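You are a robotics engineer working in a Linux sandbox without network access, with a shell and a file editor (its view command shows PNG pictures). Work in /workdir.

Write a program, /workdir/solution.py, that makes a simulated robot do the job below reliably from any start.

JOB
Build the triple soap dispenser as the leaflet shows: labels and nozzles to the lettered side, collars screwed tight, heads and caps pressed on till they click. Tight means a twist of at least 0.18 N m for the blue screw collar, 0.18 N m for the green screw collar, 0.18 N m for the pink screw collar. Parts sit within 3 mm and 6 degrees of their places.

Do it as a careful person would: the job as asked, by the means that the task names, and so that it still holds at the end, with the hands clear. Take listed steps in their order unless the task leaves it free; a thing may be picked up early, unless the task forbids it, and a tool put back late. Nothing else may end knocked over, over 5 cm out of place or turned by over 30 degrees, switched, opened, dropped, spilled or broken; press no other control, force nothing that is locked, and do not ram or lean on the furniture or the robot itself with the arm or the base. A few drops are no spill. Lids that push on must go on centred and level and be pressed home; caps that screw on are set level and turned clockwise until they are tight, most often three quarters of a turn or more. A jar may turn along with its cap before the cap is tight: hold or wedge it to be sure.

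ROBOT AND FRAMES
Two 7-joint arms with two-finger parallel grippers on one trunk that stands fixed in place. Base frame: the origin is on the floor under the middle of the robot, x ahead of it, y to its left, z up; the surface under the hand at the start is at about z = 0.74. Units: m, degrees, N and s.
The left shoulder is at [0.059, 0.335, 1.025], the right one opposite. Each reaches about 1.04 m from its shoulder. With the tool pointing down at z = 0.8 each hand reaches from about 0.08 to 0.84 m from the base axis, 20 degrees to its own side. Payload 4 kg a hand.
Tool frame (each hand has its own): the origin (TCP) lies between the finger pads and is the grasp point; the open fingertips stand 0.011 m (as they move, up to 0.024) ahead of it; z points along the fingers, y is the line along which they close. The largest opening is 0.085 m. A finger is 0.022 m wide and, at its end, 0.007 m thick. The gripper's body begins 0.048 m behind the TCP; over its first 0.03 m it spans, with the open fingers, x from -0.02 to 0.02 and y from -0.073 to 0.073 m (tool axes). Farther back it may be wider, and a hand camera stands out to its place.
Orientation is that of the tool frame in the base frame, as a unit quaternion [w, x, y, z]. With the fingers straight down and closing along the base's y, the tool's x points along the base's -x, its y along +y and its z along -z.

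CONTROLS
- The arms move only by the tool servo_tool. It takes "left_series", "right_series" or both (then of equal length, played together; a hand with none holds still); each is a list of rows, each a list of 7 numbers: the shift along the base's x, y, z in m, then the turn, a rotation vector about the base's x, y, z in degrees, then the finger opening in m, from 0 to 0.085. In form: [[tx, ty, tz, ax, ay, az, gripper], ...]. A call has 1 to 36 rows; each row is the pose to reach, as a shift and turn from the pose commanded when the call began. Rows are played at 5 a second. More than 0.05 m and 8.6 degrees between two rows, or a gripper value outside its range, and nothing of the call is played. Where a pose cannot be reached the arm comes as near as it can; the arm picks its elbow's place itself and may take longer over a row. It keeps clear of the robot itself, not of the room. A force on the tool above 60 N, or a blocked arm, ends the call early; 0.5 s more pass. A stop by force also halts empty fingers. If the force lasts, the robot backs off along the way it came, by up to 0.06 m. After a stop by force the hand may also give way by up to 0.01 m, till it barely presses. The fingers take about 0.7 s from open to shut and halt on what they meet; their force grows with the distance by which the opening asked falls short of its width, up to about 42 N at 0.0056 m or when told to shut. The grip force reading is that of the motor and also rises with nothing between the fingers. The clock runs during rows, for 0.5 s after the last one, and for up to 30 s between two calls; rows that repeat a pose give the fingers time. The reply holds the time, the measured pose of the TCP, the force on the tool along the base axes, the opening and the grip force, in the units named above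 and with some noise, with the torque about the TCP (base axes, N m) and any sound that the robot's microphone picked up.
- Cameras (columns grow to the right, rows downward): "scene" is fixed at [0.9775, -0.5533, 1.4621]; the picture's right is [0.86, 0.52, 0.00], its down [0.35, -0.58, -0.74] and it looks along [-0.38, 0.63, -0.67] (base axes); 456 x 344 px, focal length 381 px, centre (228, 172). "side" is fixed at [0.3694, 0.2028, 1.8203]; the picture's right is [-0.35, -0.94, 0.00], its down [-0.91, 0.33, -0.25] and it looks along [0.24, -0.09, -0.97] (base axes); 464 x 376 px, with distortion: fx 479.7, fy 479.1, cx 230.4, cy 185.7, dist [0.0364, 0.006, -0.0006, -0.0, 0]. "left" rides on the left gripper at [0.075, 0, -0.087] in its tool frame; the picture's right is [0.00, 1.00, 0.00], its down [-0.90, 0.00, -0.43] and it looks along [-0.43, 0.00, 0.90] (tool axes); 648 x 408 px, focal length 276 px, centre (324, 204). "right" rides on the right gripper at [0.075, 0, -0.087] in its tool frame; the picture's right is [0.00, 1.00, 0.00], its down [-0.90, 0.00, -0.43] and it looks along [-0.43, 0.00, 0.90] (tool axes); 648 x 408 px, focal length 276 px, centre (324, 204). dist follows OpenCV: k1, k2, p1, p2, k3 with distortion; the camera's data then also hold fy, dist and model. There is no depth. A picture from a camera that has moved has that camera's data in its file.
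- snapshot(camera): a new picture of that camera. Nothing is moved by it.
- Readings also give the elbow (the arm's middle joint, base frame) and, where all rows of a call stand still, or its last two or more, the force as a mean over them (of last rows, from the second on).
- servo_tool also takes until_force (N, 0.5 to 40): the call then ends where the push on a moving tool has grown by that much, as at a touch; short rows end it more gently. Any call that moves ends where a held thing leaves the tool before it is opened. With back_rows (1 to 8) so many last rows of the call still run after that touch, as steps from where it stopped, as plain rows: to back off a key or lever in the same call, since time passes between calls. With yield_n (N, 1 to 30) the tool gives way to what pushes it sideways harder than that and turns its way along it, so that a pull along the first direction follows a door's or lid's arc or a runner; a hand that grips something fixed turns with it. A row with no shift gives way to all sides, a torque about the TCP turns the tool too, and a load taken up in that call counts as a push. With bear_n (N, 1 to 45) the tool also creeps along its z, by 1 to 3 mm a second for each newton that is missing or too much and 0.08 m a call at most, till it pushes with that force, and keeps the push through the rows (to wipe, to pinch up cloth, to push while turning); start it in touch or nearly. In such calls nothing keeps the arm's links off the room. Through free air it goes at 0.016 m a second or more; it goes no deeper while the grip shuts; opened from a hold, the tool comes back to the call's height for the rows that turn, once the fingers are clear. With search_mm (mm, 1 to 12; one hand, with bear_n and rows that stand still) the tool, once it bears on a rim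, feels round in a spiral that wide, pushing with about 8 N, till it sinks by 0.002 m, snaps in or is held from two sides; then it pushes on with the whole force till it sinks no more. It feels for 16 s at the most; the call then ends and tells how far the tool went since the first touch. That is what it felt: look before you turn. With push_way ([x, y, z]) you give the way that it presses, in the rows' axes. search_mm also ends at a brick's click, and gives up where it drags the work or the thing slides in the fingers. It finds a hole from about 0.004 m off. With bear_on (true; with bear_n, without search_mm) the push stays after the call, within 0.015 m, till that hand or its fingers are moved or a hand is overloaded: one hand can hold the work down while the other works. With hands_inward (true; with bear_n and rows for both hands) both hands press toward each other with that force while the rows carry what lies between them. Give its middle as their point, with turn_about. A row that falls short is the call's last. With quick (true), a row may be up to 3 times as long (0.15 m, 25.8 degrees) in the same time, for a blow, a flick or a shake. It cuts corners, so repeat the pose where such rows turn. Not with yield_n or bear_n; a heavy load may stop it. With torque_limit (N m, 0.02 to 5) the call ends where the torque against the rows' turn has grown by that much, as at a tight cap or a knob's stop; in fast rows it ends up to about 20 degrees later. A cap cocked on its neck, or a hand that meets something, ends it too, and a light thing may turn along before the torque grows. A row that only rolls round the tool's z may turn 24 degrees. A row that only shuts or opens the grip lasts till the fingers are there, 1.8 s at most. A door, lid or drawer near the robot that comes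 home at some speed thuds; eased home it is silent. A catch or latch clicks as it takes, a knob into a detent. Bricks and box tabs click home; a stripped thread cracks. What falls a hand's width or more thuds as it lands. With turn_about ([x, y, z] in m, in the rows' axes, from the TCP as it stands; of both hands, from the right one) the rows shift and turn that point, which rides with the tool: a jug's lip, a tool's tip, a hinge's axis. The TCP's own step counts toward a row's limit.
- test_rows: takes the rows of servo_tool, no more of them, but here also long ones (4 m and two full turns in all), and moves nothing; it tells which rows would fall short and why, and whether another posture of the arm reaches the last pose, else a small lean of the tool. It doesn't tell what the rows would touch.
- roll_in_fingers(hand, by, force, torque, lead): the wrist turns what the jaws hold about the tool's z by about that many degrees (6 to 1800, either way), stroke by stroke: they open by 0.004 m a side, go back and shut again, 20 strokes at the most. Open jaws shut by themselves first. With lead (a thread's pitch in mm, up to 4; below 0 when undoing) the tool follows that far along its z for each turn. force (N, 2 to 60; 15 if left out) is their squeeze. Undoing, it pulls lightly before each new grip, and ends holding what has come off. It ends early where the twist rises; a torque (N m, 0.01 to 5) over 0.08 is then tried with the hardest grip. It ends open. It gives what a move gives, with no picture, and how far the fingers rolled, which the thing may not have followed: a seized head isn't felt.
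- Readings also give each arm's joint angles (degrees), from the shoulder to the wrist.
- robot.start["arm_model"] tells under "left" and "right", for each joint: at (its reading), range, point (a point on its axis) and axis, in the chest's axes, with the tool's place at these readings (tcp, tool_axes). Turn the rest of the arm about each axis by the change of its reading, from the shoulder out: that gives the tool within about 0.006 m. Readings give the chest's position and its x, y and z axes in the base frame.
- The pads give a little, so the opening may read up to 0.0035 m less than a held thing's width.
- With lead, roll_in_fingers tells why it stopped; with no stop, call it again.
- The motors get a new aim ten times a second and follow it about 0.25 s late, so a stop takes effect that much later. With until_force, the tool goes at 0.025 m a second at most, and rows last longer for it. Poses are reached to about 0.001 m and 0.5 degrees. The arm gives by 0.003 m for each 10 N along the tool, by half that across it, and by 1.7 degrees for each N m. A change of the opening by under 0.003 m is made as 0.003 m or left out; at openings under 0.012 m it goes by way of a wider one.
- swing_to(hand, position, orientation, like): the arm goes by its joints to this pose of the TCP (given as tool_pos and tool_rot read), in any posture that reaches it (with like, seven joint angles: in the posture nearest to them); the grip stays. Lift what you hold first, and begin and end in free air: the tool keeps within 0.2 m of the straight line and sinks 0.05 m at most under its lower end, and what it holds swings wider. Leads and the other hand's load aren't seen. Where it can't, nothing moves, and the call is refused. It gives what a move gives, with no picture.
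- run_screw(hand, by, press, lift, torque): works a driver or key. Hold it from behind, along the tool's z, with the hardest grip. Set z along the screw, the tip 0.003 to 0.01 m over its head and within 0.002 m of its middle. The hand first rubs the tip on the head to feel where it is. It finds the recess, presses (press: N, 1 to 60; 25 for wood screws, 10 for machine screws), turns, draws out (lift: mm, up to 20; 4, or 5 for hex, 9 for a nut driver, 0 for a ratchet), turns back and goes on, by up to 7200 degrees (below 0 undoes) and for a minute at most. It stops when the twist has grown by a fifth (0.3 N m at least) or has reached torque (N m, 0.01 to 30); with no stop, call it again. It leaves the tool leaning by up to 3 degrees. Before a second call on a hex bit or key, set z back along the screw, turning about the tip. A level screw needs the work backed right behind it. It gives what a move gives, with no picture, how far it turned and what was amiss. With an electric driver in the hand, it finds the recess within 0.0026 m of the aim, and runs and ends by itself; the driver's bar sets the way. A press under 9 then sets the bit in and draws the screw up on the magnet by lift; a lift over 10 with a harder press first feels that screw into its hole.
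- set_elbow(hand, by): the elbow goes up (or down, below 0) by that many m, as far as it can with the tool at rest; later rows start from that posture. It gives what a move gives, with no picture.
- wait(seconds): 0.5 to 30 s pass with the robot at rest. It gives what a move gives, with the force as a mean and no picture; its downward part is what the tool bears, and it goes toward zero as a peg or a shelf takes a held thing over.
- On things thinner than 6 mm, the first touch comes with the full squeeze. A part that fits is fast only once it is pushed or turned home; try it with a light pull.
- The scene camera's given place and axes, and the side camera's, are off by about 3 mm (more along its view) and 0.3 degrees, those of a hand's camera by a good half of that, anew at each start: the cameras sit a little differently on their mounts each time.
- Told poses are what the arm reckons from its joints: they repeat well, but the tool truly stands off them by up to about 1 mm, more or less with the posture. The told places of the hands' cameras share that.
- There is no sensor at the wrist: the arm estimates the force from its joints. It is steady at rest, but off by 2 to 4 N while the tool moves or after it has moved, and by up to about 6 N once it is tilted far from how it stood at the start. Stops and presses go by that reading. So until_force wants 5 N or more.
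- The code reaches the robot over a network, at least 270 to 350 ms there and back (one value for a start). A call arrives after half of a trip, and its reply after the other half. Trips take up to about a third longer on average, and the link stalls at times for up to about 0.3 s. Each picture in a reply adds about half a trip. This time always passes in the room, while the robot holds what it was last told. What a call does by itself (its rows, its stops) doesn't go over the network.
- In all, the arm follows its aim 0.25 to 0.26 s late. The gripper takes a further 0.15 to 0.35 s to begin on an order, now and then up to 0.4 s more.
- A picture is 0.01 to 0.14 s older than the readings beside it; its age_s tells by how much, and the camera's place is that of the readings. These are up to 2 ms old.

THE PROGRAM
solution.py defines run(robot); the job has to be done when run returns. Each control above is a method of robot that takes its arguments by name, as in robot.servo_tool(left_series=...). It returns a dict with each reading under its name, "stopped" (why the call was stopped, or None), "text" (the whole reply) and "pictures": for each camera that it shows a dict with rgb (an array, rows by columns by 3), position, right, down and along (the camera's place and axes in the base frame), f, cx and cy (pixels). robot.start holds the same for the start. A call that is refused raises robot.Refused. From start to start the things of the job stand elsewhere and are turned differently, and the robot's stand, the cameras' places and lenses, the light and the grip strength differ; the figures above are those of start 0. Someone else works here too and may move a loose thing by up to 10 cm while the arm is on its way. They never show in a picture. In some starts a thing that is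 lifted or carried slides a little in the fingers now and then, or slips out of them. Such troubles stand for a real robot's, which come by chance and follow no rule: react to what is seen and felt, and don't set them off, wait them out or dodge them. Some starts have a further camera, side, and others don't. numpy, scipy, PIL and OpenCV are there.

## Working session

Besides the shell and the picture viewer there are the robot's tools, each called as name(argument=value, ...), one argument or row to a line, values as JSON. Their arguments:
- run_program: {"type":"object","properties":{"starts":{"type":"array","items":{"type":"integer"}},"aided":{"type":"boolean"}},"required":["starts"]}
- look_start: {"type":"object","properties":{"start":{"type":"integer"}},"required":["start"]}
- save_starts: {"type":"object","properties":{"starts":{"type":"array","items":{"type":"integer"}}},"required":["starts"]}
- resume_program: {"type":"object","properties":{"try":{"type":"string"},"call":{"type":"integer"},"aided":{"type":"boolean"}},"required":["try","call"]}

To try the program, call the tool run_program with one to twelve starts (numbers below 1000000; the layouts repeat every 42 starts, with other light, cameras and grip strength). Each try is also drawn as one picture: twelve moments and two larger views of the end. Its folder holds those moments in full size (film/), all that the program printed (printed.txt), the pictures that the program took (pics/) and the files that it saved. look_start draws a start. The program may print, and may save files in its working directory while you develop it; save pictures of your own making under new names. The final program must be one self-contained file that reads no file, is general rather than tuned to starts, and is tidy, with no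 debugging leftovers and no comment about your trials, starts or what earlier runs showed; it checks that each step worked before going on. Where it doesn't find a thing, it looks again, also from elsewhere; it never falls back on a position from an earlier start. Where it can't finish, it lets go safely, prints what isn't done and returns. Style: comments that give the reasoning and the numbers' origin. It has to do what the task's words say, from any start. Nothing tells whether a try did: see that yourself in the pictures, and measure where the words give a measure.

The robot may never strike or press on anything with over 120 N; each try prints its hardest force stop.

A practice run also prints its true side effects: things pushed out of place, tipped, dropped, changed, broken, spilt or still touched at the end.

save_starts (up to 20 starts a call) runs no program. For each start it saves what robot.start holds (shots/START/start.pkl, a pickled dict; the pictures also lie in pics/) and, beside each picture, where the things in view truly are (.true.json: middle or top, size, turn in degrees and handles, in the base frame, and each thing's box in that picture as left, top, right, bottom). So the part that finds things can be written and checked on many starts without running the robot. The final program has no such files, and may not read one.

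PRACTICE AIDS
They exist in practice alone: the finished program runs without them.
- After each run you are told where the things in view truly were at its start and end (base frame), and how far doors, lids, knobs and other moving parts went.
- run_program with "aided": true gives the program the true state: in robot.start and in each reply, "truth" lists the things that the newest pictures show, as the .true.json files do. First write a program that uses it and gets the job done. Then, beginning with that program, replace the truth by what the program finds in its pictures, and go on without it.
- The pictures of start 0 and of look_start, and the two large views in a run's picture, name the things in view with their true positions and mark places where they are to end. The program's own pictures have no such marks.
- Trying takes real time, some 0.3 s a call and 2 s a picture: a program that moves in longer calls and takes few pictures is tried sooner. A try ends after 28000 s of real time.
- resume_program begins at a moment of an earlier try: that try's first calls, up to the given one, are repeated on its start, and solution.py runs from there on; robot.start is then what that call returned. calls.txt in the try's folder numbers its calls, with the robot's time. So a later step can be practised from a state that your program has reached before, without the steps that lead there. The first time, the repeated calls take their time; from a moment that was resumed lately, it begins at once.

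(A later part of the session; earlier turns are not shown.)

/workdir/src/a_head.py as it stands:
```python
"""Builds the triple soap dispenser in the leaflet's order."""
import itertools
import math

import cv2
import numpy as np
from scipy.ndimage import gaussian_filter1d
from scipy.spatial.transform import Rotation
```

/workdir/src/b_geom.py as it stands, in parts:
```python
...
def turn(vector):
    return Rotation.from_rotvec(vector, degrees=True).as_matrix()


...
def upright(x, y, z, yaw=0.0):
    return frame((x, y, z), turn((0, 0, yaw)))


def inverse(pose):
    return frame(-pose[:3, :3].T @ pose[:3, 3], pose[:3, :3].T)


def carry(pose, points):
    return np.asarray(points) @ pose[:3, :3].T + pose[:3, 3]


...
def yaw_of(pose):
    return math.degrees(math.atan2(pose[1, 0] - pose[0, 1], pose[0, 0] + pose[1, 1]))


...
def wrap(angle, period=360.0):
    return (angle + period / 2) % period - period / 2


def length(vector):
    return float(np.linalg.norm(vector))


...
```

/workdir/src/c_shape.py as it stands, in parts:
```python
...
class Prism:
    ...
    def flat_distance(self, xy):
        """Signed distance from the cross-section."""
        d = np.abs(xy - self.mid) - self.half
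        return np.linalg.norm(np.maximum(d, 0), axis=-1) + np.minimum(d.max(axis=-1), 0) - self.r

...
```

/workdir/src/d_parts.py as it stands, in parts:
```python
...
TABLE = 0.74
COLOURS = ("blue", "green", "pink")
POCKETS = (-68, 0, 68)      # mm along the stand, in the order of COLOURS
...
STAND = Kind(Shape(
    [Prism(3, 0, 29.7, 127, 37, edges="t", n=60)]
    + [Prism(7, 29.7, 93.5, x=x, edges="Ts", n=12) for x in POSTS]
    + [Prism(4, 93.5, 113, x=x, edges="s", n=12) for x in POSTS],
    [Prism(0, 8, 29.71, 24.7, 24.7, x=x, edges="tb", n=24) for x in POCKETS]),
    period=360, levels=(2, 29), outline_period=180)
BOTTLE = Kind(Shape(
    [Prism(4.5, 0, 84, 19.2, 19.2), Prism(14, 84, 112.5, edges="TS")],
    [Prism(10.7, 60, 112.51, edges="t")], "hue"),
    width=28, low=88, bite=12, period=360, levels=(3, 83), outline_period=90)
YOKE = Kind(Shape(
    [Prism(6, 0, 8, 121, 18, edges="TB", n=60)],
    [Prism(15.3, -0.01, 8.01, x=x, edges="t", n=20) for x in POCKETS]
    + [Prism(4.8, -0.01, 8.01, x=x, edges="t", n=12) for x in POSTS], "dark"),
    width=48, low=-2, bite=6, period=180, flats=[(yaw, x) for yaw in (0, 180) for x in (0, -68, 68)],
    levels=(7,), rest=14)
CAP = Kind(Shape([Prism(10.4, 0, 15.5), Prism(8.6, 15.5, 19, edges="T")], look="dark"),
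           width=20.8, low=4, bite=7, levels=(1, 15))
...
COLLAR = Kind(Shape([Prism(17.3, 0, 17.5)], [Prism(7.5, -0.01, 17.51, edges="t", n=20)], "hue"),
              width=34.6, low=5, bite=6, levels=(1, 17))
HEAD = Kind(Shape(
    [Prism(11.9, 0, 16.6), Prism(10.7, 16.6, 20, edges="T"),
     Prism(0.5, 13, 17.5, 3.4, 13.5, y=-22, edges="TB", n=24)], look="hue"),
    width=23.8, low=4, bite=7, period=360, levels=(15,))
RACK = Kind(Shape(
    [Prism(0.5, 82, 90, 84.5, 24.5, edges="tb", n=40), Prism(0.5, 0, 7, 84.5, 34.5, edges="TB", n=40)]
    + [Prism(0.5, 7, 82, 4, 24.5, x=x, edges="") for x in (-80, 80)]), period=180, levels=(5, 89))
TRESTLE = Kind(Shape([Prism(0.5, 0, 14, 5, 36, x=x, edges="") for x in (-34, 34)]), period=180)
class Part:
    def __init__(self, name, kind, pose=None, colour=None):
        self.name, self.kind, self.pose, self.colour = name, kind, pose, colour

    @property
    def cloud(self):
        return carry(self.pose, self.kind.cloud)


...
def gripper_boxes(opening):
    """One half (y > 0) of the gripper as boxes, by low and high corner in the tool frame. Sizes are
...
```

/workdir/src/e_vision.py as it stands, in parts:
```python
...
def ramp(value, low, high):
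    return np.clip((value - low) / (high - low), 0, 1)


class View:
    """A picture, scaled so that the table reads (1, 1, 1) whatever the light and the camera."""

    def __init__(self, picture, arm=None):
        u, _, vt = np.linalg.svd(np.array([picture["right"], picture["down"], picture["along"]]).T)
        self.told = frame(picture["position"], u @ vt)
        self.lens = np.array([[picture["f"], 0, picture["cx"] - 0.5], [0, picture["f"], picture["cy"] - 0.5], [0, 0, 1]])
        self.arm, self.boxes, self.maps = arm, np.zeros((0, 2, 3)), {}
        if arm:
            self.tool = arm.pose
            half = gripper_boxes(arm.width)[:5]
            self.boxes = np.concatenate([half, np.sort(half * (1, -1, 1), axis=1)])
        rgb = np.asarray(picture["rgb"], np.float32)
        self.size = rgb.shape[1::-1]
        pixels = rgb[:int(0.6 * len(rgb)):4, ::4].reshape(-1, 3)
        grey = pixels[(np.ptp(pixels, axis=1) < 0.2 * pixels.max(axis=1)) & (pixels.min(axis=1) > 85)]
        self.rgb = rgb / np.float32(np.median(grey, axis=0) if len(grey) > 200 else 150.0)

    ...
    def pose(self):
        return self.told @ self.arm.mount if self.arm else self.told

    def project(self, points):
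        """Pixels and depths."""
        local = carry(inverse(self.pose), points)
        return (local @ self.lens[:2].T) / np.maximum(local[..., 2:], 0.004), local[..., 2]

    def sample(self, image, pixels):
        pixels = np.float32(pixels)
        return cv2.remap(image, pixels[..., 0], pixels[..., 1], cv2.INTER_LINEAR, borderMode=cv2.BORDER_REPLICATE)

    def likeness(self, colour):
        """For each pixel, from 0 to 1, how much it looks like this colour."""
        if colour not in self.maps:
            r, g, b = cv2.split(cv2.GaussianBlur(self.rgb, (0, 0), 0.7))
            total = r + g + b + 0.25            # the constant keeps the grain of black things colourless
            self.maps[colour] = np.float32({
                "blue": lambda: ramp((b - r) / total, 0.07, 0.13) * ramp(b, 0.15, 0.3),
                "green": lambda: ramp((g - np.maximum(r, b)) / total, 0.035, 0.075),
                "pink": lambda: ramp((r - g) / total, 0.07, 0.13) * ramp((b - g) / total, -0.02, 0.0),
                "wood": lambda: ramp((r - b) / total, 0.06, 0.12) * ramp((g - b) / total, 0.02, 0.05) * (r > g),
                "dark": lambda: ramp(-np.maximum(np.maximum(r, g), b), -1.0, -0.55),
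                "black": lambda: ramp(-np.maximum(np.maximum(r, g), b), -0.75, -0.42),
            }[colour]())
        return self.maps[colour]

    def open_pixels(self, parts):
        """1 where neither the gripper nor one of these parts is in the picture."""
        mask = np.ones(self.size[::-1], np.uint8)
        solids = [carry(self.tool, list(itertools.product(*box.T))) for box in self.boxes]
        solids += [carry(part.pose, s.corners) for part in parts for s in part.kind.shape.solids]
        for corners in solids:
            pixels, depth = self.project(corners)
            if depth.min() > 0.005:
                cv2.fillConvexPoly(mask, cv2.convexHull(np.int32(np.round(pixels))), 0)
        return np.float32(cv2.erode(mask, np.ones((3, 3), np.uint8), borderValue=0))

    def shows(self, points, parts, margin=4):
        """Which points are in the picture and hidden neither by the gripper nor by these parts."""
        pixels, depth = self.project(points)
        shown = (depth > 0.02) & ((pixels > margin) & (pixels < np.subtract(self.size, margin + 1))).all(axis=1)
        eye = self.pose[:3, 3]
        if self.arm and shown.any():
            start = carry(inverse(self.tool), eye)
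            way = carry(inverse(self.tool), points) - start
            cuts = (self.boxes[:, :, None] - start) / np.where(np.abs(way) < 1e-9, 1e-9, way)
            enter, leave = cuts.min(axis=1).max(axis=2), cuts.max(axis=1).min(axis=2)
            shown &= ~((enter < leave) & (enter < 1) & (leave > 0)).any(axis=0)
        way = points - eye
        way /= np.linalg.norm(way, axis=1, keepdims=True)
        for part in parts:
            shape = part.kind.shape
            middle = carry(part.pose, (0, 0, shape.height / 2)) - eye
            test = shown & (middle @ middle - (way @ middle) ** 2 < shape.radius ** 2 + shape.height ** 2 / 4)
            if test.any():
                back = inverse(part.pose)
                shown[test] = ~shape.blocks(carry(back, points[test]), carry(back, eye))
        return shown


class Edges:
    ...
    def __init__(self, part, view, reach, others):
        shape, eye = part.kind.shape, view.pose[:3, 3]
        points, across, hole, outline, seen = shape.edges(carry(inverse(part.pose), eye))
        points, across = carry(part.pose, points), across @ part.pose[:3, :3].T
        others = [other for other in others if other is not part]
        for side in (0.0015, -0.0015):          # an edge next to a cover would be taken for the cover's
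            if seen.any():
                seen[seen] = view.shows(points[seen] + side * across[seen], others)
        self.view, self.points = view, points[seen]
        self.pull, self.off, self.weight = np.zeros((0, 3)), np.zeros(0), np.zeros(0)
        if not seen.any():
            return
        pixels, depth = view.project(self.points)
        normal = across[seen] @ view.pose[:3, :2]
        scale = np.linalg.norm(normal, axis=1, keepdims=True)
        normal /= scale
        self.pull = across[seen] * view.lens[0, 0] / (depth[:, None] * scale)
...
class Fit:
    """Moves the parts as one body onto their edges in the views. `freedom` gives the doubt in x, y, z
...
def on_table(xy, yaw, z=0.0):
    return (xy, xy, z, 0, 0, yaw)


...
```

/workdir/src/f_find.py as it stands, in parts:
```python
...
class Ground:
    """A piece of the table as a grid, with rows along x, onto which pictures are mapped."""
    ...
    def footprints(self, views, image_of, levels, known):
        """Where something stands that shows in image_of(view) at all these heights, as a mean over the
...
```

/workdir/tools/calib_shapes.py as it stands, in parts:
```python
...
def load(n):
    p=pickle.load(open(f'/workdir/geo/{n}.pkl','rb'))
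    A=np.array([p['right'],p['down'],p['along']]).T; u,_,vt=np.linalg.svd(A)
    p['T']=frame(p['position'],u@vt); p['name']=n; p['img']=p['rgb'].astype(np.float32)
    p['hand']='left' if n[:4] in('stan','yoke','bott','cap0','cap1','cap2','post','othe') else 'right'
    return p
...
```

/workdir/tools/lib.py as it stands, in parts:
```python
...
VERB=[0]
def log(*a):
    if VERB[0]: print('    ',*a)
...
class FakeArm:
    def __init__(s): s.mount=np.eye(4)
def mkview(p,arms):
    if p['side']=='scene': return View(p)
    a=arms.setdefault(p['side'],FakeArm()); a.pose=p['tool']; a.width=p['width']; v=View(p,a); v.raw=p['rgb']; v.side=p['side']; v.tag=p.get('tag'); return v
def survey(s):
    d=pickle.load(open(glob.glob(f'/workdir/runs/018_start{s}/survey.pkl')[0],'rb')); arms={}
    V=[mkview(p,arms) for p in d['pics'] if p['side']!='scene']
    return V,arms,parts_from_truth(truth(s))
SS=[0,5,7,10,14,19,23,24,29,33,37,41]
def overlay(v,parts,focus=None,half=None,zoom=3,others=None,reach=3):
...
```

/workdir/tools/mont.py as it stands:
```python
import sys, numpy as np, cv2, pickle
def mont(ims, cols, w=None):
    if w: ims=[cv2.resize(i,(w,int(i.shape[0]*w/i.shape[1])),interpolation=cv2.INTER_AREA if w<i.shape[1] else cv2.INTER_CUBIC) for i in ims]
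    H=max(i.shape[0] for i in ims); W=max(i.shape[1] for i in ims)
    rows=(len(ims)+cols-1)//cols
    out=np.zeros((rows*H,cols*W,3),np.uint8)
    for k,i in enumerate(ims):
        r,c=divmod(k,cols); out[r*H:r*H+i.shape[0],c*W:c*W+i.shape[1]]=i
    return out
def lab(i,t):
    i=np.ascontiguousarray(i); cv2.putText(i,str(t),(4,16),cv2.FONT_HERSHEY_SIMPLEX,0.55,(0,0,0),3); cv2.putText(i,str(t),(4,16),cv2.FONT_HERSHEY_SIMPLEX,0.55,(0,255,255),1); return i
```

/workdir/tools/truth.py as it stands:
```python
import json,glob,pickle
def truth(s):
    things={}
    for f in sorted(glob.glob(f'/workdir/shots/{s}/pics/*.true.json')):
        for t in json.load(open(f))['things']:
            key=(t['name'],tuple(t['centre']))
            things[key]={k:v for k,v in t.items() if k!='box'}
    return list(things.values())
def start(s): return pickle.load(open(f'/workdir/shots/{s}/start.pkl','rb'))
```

View /tmp/v/a.png

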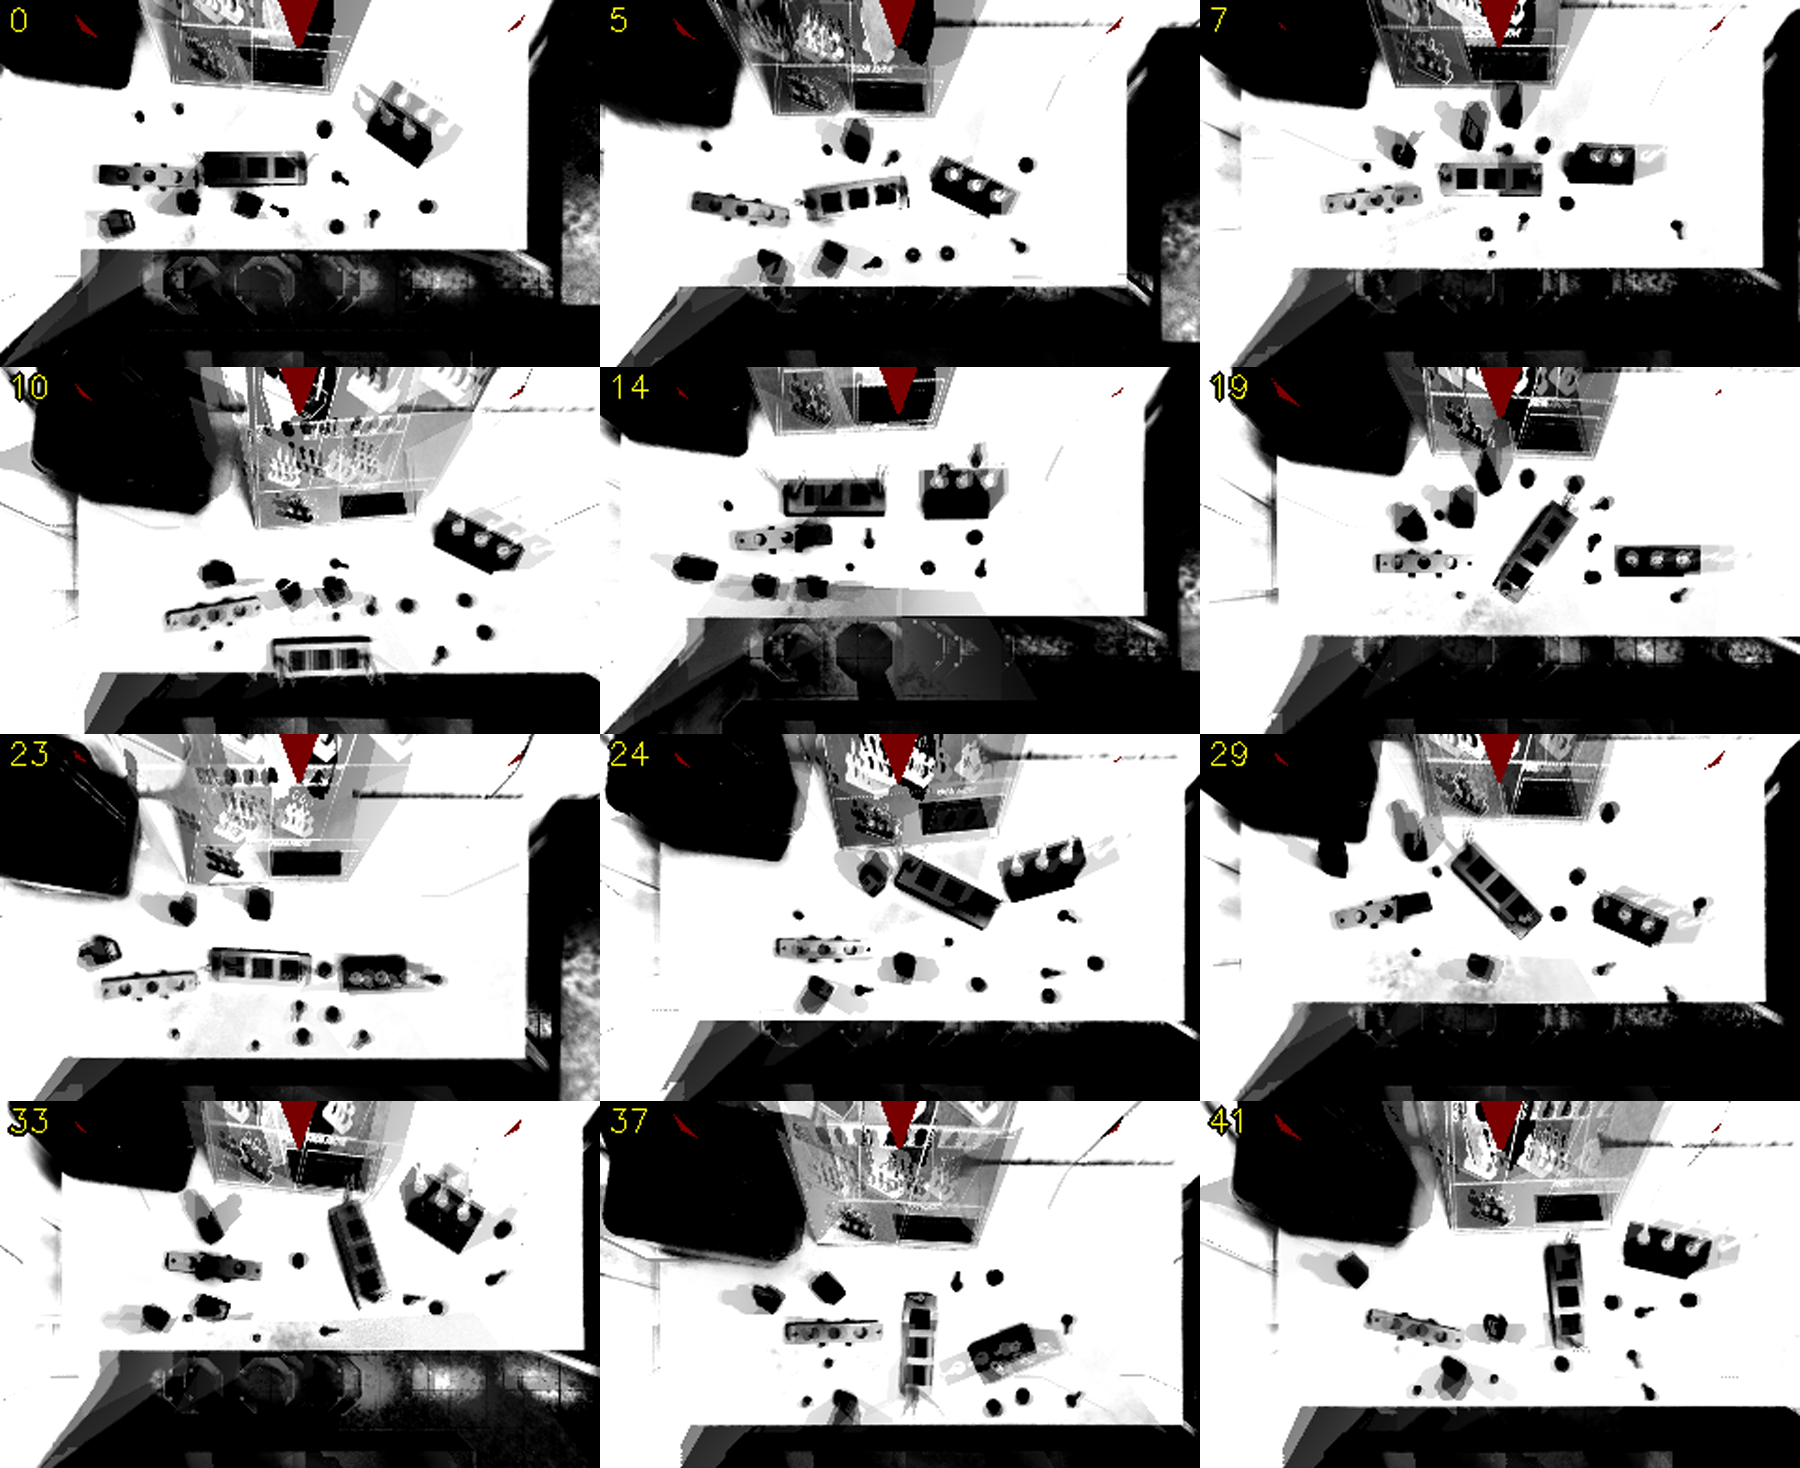

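```bash
cd /workdir && export OMP_NUM_THREADS=1 OPENBLAS_NUM_THREADS=1 && cat > /tmp/v/d.py <<'E'
exec(open('/workdir/tools/lib.py').read())
ims=[]
for s in SS:
    V,arms,T=survey(s); SV=[v for v in V if v.tag=='survey']
    G=Ground((0.12,-.8,1.1,.8),.005)
    P=list(T.values())
    out=[]
    for fn in (lambda v:np.float32(np.clip((v.rgb.mean(2)-.6)/.8,0,1)),):
        f,w=G.footprints(SV,fn,[TABLE],P)
        im=cv2.applyColorMap(np.uint8(f*255),cv2.COLORMAP_JET); im[w<0.01]=0
        ims.append(lab(im[::-1,::-1].copy(),s))
cv2.imwrite('/tmp/v/a.png',mont(ims,4,440))
E
python3 /tmp/v/d.py
```

```text
(no output)
```

View /tmp/v/a.png

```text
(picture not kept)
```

```bash
cd /workdir && export OMP_NUM_THREADS=1 OPENBLAS_NUM_THREADS=1 && python3 - <<'E'
import re
s=open('src/e_vision.py').read()
s=s.replace('''        self.arm, self.boxes, self.maps = arm, np.zeros((0, 2, 3)), {}
        if arm:
            self.tool = arm.pose
            half = gripper_boxes(arm.width)[:5]
            self.boxes = np.concatenate([half, np.sort(half * (1, -1, 1), axis=1)])
''','''        self.arm, self.tool, self.maps = arm, arm.pose, {}
        self.held = [arm.load.at(arm.pose @ arm.grip)] if arm.load else []
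        half = gripper_boxes(arm.width)[:5]
        self.boxes = np.concatenate([half, np.sort(half * (1, -1, 1), axis=1)])
''').replace("def __init__(self, picture, arm=None):","def __init__(self, picture, arm):")
s=s.replace('''        return self.told @ self.arm.mount if self.arm else self.told
''','''        return self.told @ self.arm.mount

    def from_tool(self, tool):
        """The same camera with the tool elsewhere, to foresee what it would show from there."""
        view, move = copy.copy(self), tool @ inverse(self.tool)
        view.tool, view.told, view.held = tool, move @ self.told, [part.at(move @ part.pose) for part in self.held]
        return view
''')
s=s.replace("for part in parts for s in part.kind.shape.solids]","for part in parts + self.held for s in part.kind.shape.solids]")
s=s.replace("        if self.arm and shown.any():\n            start","        if shown.any():\n            start")
s=s.replace('''    def shows(self, points, parts, margin=4):
        """Which points are in the picture and hidden neither by the gripper nor by these parts."""''','''    def shows(self, points, parts, but=None, margin=4):
        """Which points are in the picture and hidden neither by the gripper nor by a part."""''')
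s=s.replace('''        for part in parts:
            shape = part.kind.shape
            middle''','''        for part in parts + self.held:
            shape = part.kind.shape
            middle''').replace("            if test.any():\n                back","            if test.any() and part is not but:\n                back")
s=s.replace("        others = [other for other in others if other is not part]\n        for side","        for side").replace("across[seen], others)\n        self.view","across[seen], others, but=part)\n        self.view")
s=s.replace('''                "black": lambda: ramp(-np.maximum(np.maximum(r, g), b), -0.75, -0.42),
''','''                "black": lambda: ramp(-np.maximum(np.maximum(r, g), b), -0.75, -0.42),
                "bare": lambda: ramp(g, 0.55, 0.7) * ramp(-np.ptp([r, g, b], axis=0) / total, -0.05, -0.03),
''')
open('src/e_vision.py','w').write(s)
s=open('src/a_head.py').read().replace("import itertools","import copy\nimport itertools")
open('src/a_head.py','w').write(s)
s=open('src/d_parts.py').read()
s=s.replace('''    @property
    def cloud(self):''','''    def at(self, pose):
        return Part(self.name, self.kind, pose, self.colour)

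    @property
    def cloud(self):''')
s=s.replace('''for x in (-80, 80)]), period=180, levels=(5, 89))''','''for x in (-80, 80)], look="hue"), period=180, levels=(5, 89))''')
open('src/d_parts.py','w').write(s)
s=open('tools/lib.py').read()
s=s.replace("s.mount=np.eye(4)","s.mount=np.eye(4); s.load=None").replace("    if p['side']=='scene': return View(p)\n","")
open('tools/lib.py','w').write(s)
E
cat > src/f_find.py <<'E'
# ------------------------------------------------------------------------------------------------
# Finding things on the table
# ------------------------------------------------------------------------------------------------

class Ground:
    """A piece of the table (x and y from, x and y to) as a grid onto which pictures are mapped."""

    def __init__(self, area, cell):
        self.corner, self.cell = np.array(area[:2]), cell
        self.shape = tuple(int((high - low) / cell) for low, high in zip(area[:2], area[2:]))
        self.xy = self.corner + cell * np.stack(np.mgrid[:self.shape[0], :self.shape[1]], axis=-1)

    def map(self, view, image, z):
        """The image as it would lie on the level plane at this height; 0 where it has nothing."""
        plane = np.array([[0, self.cell, self.corner[0]], [self.cell, 0, self.corner[1]], [0, 0, z], [0, 0, 1]])
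        to_picture = view.lens @ (inverse(view.pose) @ plane)[:3]
        mapped = cv2.warpPerspective(image, to_picture, self.shape[::-1], flags=cv2.INTER_LINEAR | cv2.WARP_INVERSE_MAP)
        mapped[(self.xy - view.pose[:2, 3]) @ view.pose[:2, 2] + (z - view.pose[2, 3]) * view.pose[2, 2] < 0.02] = 0
        return mapped

    def footprints(self, views, image_of, levels, known):
        """Where something stands that shows in image_of(view) at all these heights, as a mean over the
        views, and where any view sees. The known parts hide what is behind them; near views count most."""
        total, weight = np.zeros((2, *self.shape), np.float32)
        for view in views:
            free = view.open_pixels(known)
            seen = np.min([self.map(view, free, z) for z in levels], axis=0) > 0.9
            seen = seen * (0.1 / (((self.xy - view.pose[:2, 3]) ** 2).sum(axis=2) + 0.1)) ** 2
            total += seen * np.min([self.map(view, image_of(view), z) for z in levels], axis=0)
            weight += seen
        return total / np.maximum(weight, 1e-6), weight > 0.02


def disc(cells):
    return cv2.getStructuringElement(cv2.MORPH_ELLIPSE, (cells, cells))


def largest_patch(mask):
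    """The convex outline of the mask's largest patch, filled."""
    patch = np.zeros(mask.shape, np.uint8)
    outlines = cv2.findContours(np.uint8(mask), cv2.RETR_EXTERNAL, cv2.CHAIN_APPROX_SIMPLE)[0]
    if outlines:
        cv2.fillConvexPoly(patch, cv2.convexHull(max(outlines, key=cv2.contourArea)), 1)
    return patch


class Room:
    """The table's front edge, and what stands on it besides the job: the leaflet and the caddy."""

    def __init__(self, views):
        self.ground = ground = Ground((0.12, -0.75, 1.15, 0.75), 0.005)
        x, y = ground.xy[..., 0], ground.xy[..., 1]
        bare = ground.footprints(views, lambda view: view.likeness("bare"), [TABLE], [])[0]
        across = bare[:, np.abs(y[0]) < 0.55].mean(axis=1)
        self.front = float(x[np.argmax(across[3:] - across[:-3]) + 2, 0])
        self.area = (self.front - 0.03, -0.68, self.front + 0.62, 0.64)

        # Paper reads over 1.17 and the caddy under 0.5; the table's rear half reads 0.7 to 1.05.
        light, seen = ground.footprints(views, lambda view: view.rgb.mean(axis=2), [TABLE], [])
        rear = seen & (x > self.front + 0.33)
        leaflet = largest_patch(cv2.morphologyEx(np.uint8(rear & (light > 1.13)), cv2.MORPH_CLOSE, disc(3)))
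        caddy = largest_patch(cv2.morphologyEx(np.uint8(rear & (light < 0.55)), cv2.MORPH_OPEN, disc(21)))
        self.clutter = np.float32(leaflet | caddy)
        # The leaflet leans back by 30 degrees and is 0.26 m high; the caddy's rim is 0.13 m high, its handle 0.21.
        height = np.maximum(np.minimum(1.73 * ground.cell * np.cumsum(leaflet, axis=0), 0.27) * leaflet,
                            np.minimum(0.14 + ground.cell * cv2.distanceTransform(caddy, cv2.DIST_L2, 3), 0.22) * caddy)
        height = cv2.dilate(np.float32(height), disc(3))[::2, ::2]
        lowest = cv2.erode(height, disc(3))
        self.cloud = np.array([(*xy, TABLE + z) for xy, low, top in zip(ground.xy[::2, ::2][height > 0], lowest[height > 0], height[height > 0])
                               for z in np.arange(top, low - 0.005, -0.01)]).reshape(-1, 3)

    def holds(self, xy, margin=0.0):
        """Whether these points are on the open table, by this margin."""
        free = cv2.distanceTransform(np.uint8(self.clutter == 0), cv2.DIST_L2, 3) * self.ground.cell
        cell = np.clip(np.int32((xy - self.ground.corner) / self.ground.cell), 0, np.subtract(self.ground.shape, 1))
        return (free[cell[..., 0], cell[..., 1]] > margin) & (xy[..., 0] > self.front + margin)


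def candidates(part, views, known, room, area, count=3):
    """Poses at which the part's footprint is filled with its colour and has none around it, with
    that contrast from 0 to 1, the best first."""
    kind = part.kind
    ground = Ground(area, 0.005 if kind.shape.radius > 0.05 else 0.0025)
    levels = [TABLE + kind.rest + z / 1e3 for z in kind.levels]
    filled, seen = ground.footprints(views, lambda view: view.likeness(part.colour), levels, known)
    seen = np.float32(seen & (ground.xy[..., 0] > room.front))
    size = math.ceil((kind.shape.radius + 0.012) / ground.cell)
    grid = np.stack([*np.mgrid[-size:size + 1, -size:size + 1] * ground.cell, np.zeros((2 * size + 1,) * 2)], axis=-1)
    solids = [s for s in kind.shape.solids if s.z0 < kind.levels[-1] / 1e3 <= s.z1]
    spacing = math.degrees(2 * ground.cell / kind.shape.radius)
    best, best_yaw = np.zeros((2, *ground.shape))
    for yaw in np.arange(0, kind.outline_period, spacing) if kind.outline_period else [0.0]:
        distance = np.min([s.flat_distance((grid @ turn((0, 0, yaw)))[..., :2]) for s in solids], axis=0)
        means = []
        for zone, unseen in ((distance < -0.001, 0.0), ((distance > 0.002) & (distance < 0.006 + ground.cell), 0.5)):
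            zone = np.float32(zone / zone.sum())
            share, found = (cv2.filter2D(image, -1, zone, borderType=cv2.BORDER_CONSTANT) for image in (seen, filled * seen))
            means.append((found + unseen * np.maximum(0.7 - share, 0)) / np.maximum(share, 0.7))
        better = means[0] - means[1] > best
        best[better], best_yaw[better] = (means[0] - means[1])[better], yaw
    best *= room.holds(ground.xy)
    found = []
    for _ in range(count):
        peak = np.unravel_index(best.argmax(), best.shape)
        found.append((float(best[peak]), upright(*ground.xy[peak], TABLE + kind.rest, best_yaw[peak])))
        best[np.linalg.norm(ground.xy - ground.xy[peak], axis=2) < max(0.02, kind.shape.radius / 2)] = 0
    return found


def locate(part, views, known, room, area):
    """Looks for the part standing on the table and sets its pose; tells whether it was found."""
    best = (0.0, None)
    for contrast, pose in candidates(part, views, known, room, area):
        if contrast > max(0.25, best[0]):
            trial = part.at(pose)
            fit = Fit([trial], views, known, on_table(0.005, 8 if part.kind.period else 0), (8, 5, 3, 2.5))
            log(part.name, round(contrast, 2), round(fit.support, 2), fit.count, np.round(trial.pose[:2, 3], 3))
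            best = max(best, (contrast * fit.support, trial.pose), key=lambda entry: entry[0])
    if best[0] > 0.2:
        part.pose = best[1]
    return best[0] > 0.2


def sharpness(view, points, normal):
    """How many pixels a centimetre takes up across a patch that faces this way."""
    way = view.pose[:3, 3] - points.mean(axis=0)
    return max(0.0, 0.01 * view.lens[0, 0] * (way @ normal) / length(way) ** 2)


def label_patches(part, pose):
    """Where the labels would be with the part in this pose: points, and the colour that tells. The
    stand has three coloured ones of 56 by 16 mm; a bottle's is white, on a wall of its own colour."""
    if part.kind is STAND:
        return [(carry(pose, np.array([(x + dx, -40.5, z) for dx in range(-20, 21, 5) for z in (13, 15, 17)]) / 1e3), colour)
                for colour, x in zip(COLOURS, POCKETS)]
    return [(carry(pose, np.array([(x, -24.2, z) for x in (-10, -5, 0, 5, 10) for z in range(32, 61, 7)]) / 1e3), part.colour)]


def read_front(part, views, others):
    """Turns the pose of a bottle or the stand so that its -y is the labelled side; tells whether
    that side could be made out."""
    sides = [part.pose @ upright(0, 0, 0, yaw) for yaw in range(0, 360, part.kind.outline_period)]
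    evidence, marks = [], []
    for pose in sides:
        total = weight = 0.0
        for (points, colour), view in itertools.product(label_patches(part, pose), views):
            pixels, shown = sharpness(view, points, -pose[:3, 1]), view.shows(points, others, but=part)
            if pixels > 1.5 and shown.mean() > 0.5:
                share = view.sample(view.likeness(colour), view.project(points[shown])[0][None]).mean()
                total += pixels * ((share - 0.25 if part.kind is STAND else 0.65 - share))
                weight += pixels
        marks.append((round(float(total / max(weight, 1e-6)), 2), round(float(weight), 1)))
        evidence.append(total / max(weight, 4.0))       # an unseen side has none either way
    log(part.name, marks)
    part.pose = sides[int(np.argmax(evidence))]
    first, second = sorted(evidence)[:-3:-1]
    return first - second > 0.2
E
cat > tools/t_find.py <<'E'
exec(open('/workdir/tools/lib.py').read())
VERB[0]=int(os.environ.get('V',0))
for s in map(int,sys.argv[1:]):
    V,arms,T=survey(s); SV=[v for v in V if v.tag=='survey']; t0=time.time()
    room=Room(SV)
    parts=[Part(c+' bottle',BOTTLE,None,c) for c in COLOURS]+[Part('rack',RACK,None,'wood'),Part('stand',STAND,None,'dark'),Part('yoke',YOKE,None,'dark')]+[Part(c+' collar',COLLAR,None,c) for c in COLOURS]+[Part(c+' head',HEAD,None,c) for c in COLOURS]+[Part(f'cap{k}',CAP,None,'black') for k in(0,1)]
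    known=[]; out=[]
    for p in parts:
        if locate(p,SV,known,room,room.area): known.append(p)
        else: out.append('MISSING '+p.name)
    t1=time.time()
    for p in known:
        if p.kind in(BOTTLE,STAND) and not read_front(p,SV,known): out.append('NOFRONT '+p.name)
    for p in known:
        t=min((q for q in T.values() if q.kind is p.kind and (q.colour in(None,p.colour))),key=lambda q:length(q.pose[:2,3]-p.pose[:2,3]))
        e=length(t.pose[:2,3]-p.pose[:2,3])*1e3; y=wrap(yaw_of(p.pose)-yaw_of(t.pose),p.kind.period) if p.kind.period else 0
        out.append(f'{e:.1f}' if e<4 and abs(y)<6 else f'BAD {p.name} {e:.1f}/{y:.0f}')
    print(s,round(room.front,3),len(room.cloud),' '.join(out),round(t1-t0,1),flush=True)
E
(python3 tools/t_find.py 0 5 7 10 14 19 > /tmp/v/1.txt 2>&1 &  python3 tools/t_find.py 23 24 29 33 37 41 > /tmp/v/2.txt 2>&1; wait); cat /tmp/v/1.txt /tmp/v/2.txt
```

```text
0 0.435 5750 MISSING stand MISSING yoke NOFRONT green bottle NOFRONT pink bottle 2.1 1.6 BAD pink bottle 1.1/-90 0.7 1.6 0.6 0.5 1.9 0.5 0.5 2.1 1.4 9.2
5 0.335 6491 MISSING stand NOFRONT blue bottle BAD blue bottle 2.2/-92 0.9 1.2 1.9 3.0 1.2 2.4 2.2 1.7 3.2 1.3 3.1 3.1 9.3
7 0.38 5370 NOFRONT green bottle NOFRONT pink bottle NOFRONT stand 1.0 BAD green bottle 1.0/-93 1.3 0.2 1.4 1.6 1.7 1.9 1.4 1.4 1.6 0.9 0.9 0.8 9.5
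10 0.28 9826 MISSING stand MISSING yoke NOFRONT blue bottle NOFRONT green bottle BAD blue bottle 1.9/89 4.0 1.6 2.5 2.1 2.2 2.2 3.1 3.3 1.9 1.4 BAD cap1 172.6/0 9.4
14 0.435 4979 MISSING yoke NOFRONT blue bottle NOFRONT green bottle NOFRONT pink bottle 3.0 BAD green bottle 2.5/176 BAD pink bottle 3.3/-91 0.3 1.1 1.0 1.5 2.6 1.2 3.6 0.8 2.0 1.8 9.5
19 0.385 7159 MISSING stand NOFRONT blue bottle NOFRONT green bottle NOFRONT pink bottle 3.2 3.1 3.4 2.7 4.0 2.5 2.6 2.2 1.9 2.4 1.2 BAD cap0 4.6/0 0.7 9.7
23 0.235 8157 MISSING rack MISSING stand MISSING yoke MISSING green collar NOFRONT green bottle NOFRONT pink bottle 1.3 BAD green bottle 1.5/-88 1.4 2.5 BAD pink collar 4.4/0 1.1 BAD green head 4.2/-2 BAD pink head 4.4/-1 1.8 1.8 10.0
24 0.33 7770 NOFRONT blue bottle BAD blue bottle 1.5/180 2.7 1.4 0.9 1.4 2.4 2.2 2.0 1.8 1.5 1.3 2.4 1.8 1.3 9.0
29 0.38 6535 MISSING rack NOFRONT green bottle NOFRONT pink bottle 1.2 BAD green bottle 0.7/-87 0.5 1.4 0.8 2.0 0.6 0.4 2.4 2.0 1.7 0.6 0.5 8.9
33 0.43 4419 NOFRONT blue bottle NOFRONT green bottle 2.1 BAD green bottle 3.8/-90 2.3 3.1 1.7 2.0 3.2 2.3 BAD pink collar 4.1/0 1.6 2.6 2.9 1.8 0.7 9.8
37 0.235 10043 MISSING stand MISSING yoke NOFRONT blue bottle BAD blue bottle 2.2/-179 2.9 1.1 1.2 1.3 1.7 0.7 1.0 0.6 1.5 2.3 1.9 9.9
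41 0.285 8950 MISSING stand MISSING yoke NOFRONT blue bottle NOFRONT green bottle 1.5 1.6 1.6 1.9 1.6 1.1 0.3 1.0 1.0 1.4 1.1 1.0 9.8
```

```bash
cd /workdir && export OMP_NUM_THREADS=1 OPENBLAS_NUM_THREADS=1 && (V=1 python3 tools/t_find.py 0 > /tmp/v/1.txt 2>&1 &  V=1 python3 tools/t_find.py 23 > /tmp/v/2.txt 2>&1; wait); cat /tmp/v/1.txt /tmp/v/2.txt
cat > /tmp/v/c.py <<'E'
exec(open('/workdir/tools/lib.py').read())
ims=[]
for s,n in ((0,'stand'),(0,'yoke'),(23,'stand')):
    V,arms,T=survey(s); SV=[v for v in V if v.tag=='survey']
    P=[T[n]]
    c=T[n].pose[:3,3]+(0,0,.02)
    vs=sorted([v for v in V if v.shows(c[None],[],margin=40)[0]],key=lambda v:length(v.pose[:3,3]-c))[:3]
    ims+=[overlay(v,P,c,130,2) for v in vs]
cv2.imwrite('/tmp/v/a.png',mont(ims,3))
E
python3 /tmp/v/c.py
```

```text
     blue bottle 0.61 0.71 259 [0.504 0.463]
     green bottle 0.89 0.83 184 [0.55  0.288]
     pink bottle 0.9 0.86 115 [0.545 0.127]
     rack 0.51 0.65 257 [ 0.724 -0.267]
     rack 0.34 0.35 300 [ 0.696 -0.307]
     rack 0.33 0.39 248 [ 0.751 -0.229]
     stand 0.57 0.26 365 [ 0.924 -0.628]
     stand 0.57 0.24 438 [ 0.778 -0.628]
     stand 0.55 0.26 417 [ 0.855 -0.628]
     yoke 0.37 0.33 583 [0.623 0.429]
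     yoke 0.37 0.18 365 [ 0.769 -0.623]
     yoke 0.35 0.11 383 [ 0.697 -0.615]
     blue collar 0.79 0.62 232 [ 0.492 -0.1  ]
     blue collar 0.55 0.35 72 [0.536 0.04 ]
     green collar 0.83 0.82 206 [ 0.545 -0.338]
     pink collar 0.82 0.94 198 [ 0.745 -0.067]
     blue head 0.99 0.99 83 [0.531 0.041]
     green head 0.82 0.66 199 [ 0.524 -0.199]
     pink head 0.96 0.95 180 [ 0.623 -0.1  ]
     cap0 0.98 1.0 151 [0.78  0.422]
     cap1 0.96 0.99 220 [0.8   0.318]
     blue bottle [(0.49, 13.4), (0.0, 0.0), (0.0, 0.0), (0.0, 0.0)]
     green bottle [(0.0, 0.0), (0.0, 0.0), (0.0, 0.0), (-0.35, 7.6)]
     pink bottle [(0.0, 0.0), (0.0, 0.0), (0.0, 0.0), (0.0, 0.0)]
0 0.435 5750 MISSING stand MISSING yoke NOFRONT green bottle NOFRONT pink bottle 2.1 1.6 BAD pink bottle 1.1/-90 0.7 1.6 0.6 0.5 1.9 0.5 0.5 2.1 1.4 9.8
     blue bottle 0.52 0.47 227 [0.514 0.5  ]
     blue bottle 0.42 0.06 235 [0.503 0.524]
     green bottle 0.84 0.41 237 [0.611 0.305]
     green bottle 0.38 0.09 297 [0.623 0.325]
     pink bottle 0.92 0.62 181 [0.625 0.102]
     rack 0.49 0.15 313 [ 0.474 -0.201]
     rack 0.34 0.13 255 [ 0.475 -0.144]
     rack 0.31 0.09 347 [ 0.47  -0.245]
     stand 0.63 0.28 443 [ 0.723 -0.628]
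     stand 0.57 0.26 438 [ 0.656 -0.628]
     stand 0.55 0.26 438 [ 0.796 -0.628]
     yoke 0.43 0.12 533 [ 0.497 -0.186]
     yoke 0.36 0.14 502 [ 0.48 -0.07]
     yoke 0.35 0.14 387 [ 0.706 -0.619]
     blue collar 0.72 0.42 342 [ 0.295 -0.012]
     blue collar 0.51 0.17 308 [0.368 0.004]
     green collar 0.48 0.18 265 [ 0.291 -0.169]
     green collar 0.39 0.28 242 [ 0.469 -0.068]
     pink collar 0.76 0.4 265 [ 0.354 -0.088]
     pink collar 0.41 0.23 285 [ 0.439 -0.363]
     blue head 0.83 0.42 326 [ 0.373 -0.003]
     blue head 0.43 0.22 339 [0.353 0.011]
     green head 0.75 0.46 281 [ 0.298 -0.17 ]
     green head 0.38 0.15 257 [ 0.284 -0.15 ]
     green head 0.36 0.12 278 [ 0.473 -0.062]
     pink head 0.77 0.47 327 [ 0.446 -0.363]
     pink head 0.43 0.18 376 [ 0.454 -0.341]
     cap0 0.63 0.69 220 [0.27  0.115]
     cap0 0.62 0.54 167 [0.301 0.33 ]
     cap0 0.51 0.41 76 [0.635 0.333]
     cap1 0.62 0.54 167 [0.301 0.33 ]
     cap1 0.51 0.41 76 [0.635 0.333]
     cap1 0.46 0.2 124 [ 0.291 -0.614]
     blue bottle [(0.55, 14.3), (0.0, 0.0), (0.0, 0.0), (0.0, 0.0)]
     green bottle [(0.0, 0.0), (0.0, 0.0), (-0.27, 1.9), (-0.35, 8.0)]
     pink bottle [(0.0, 0.0), (0.0, 0.0), (-0.33, 3.7), (-0.35, 4.0)]
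23 0.235 8157 MISSING rack MISSING stand MISSING yoke MISSING green collar NOFRONT green bottle NOFRONT pink bottle 1.3 BAD green bottle 1.5/-88 1.4 2.5 BAD pink collar 4.4/0 1.1 BAD green head 4.2/-2 BAD pink head 4.4/-1 1.8 1.8 10.6
```

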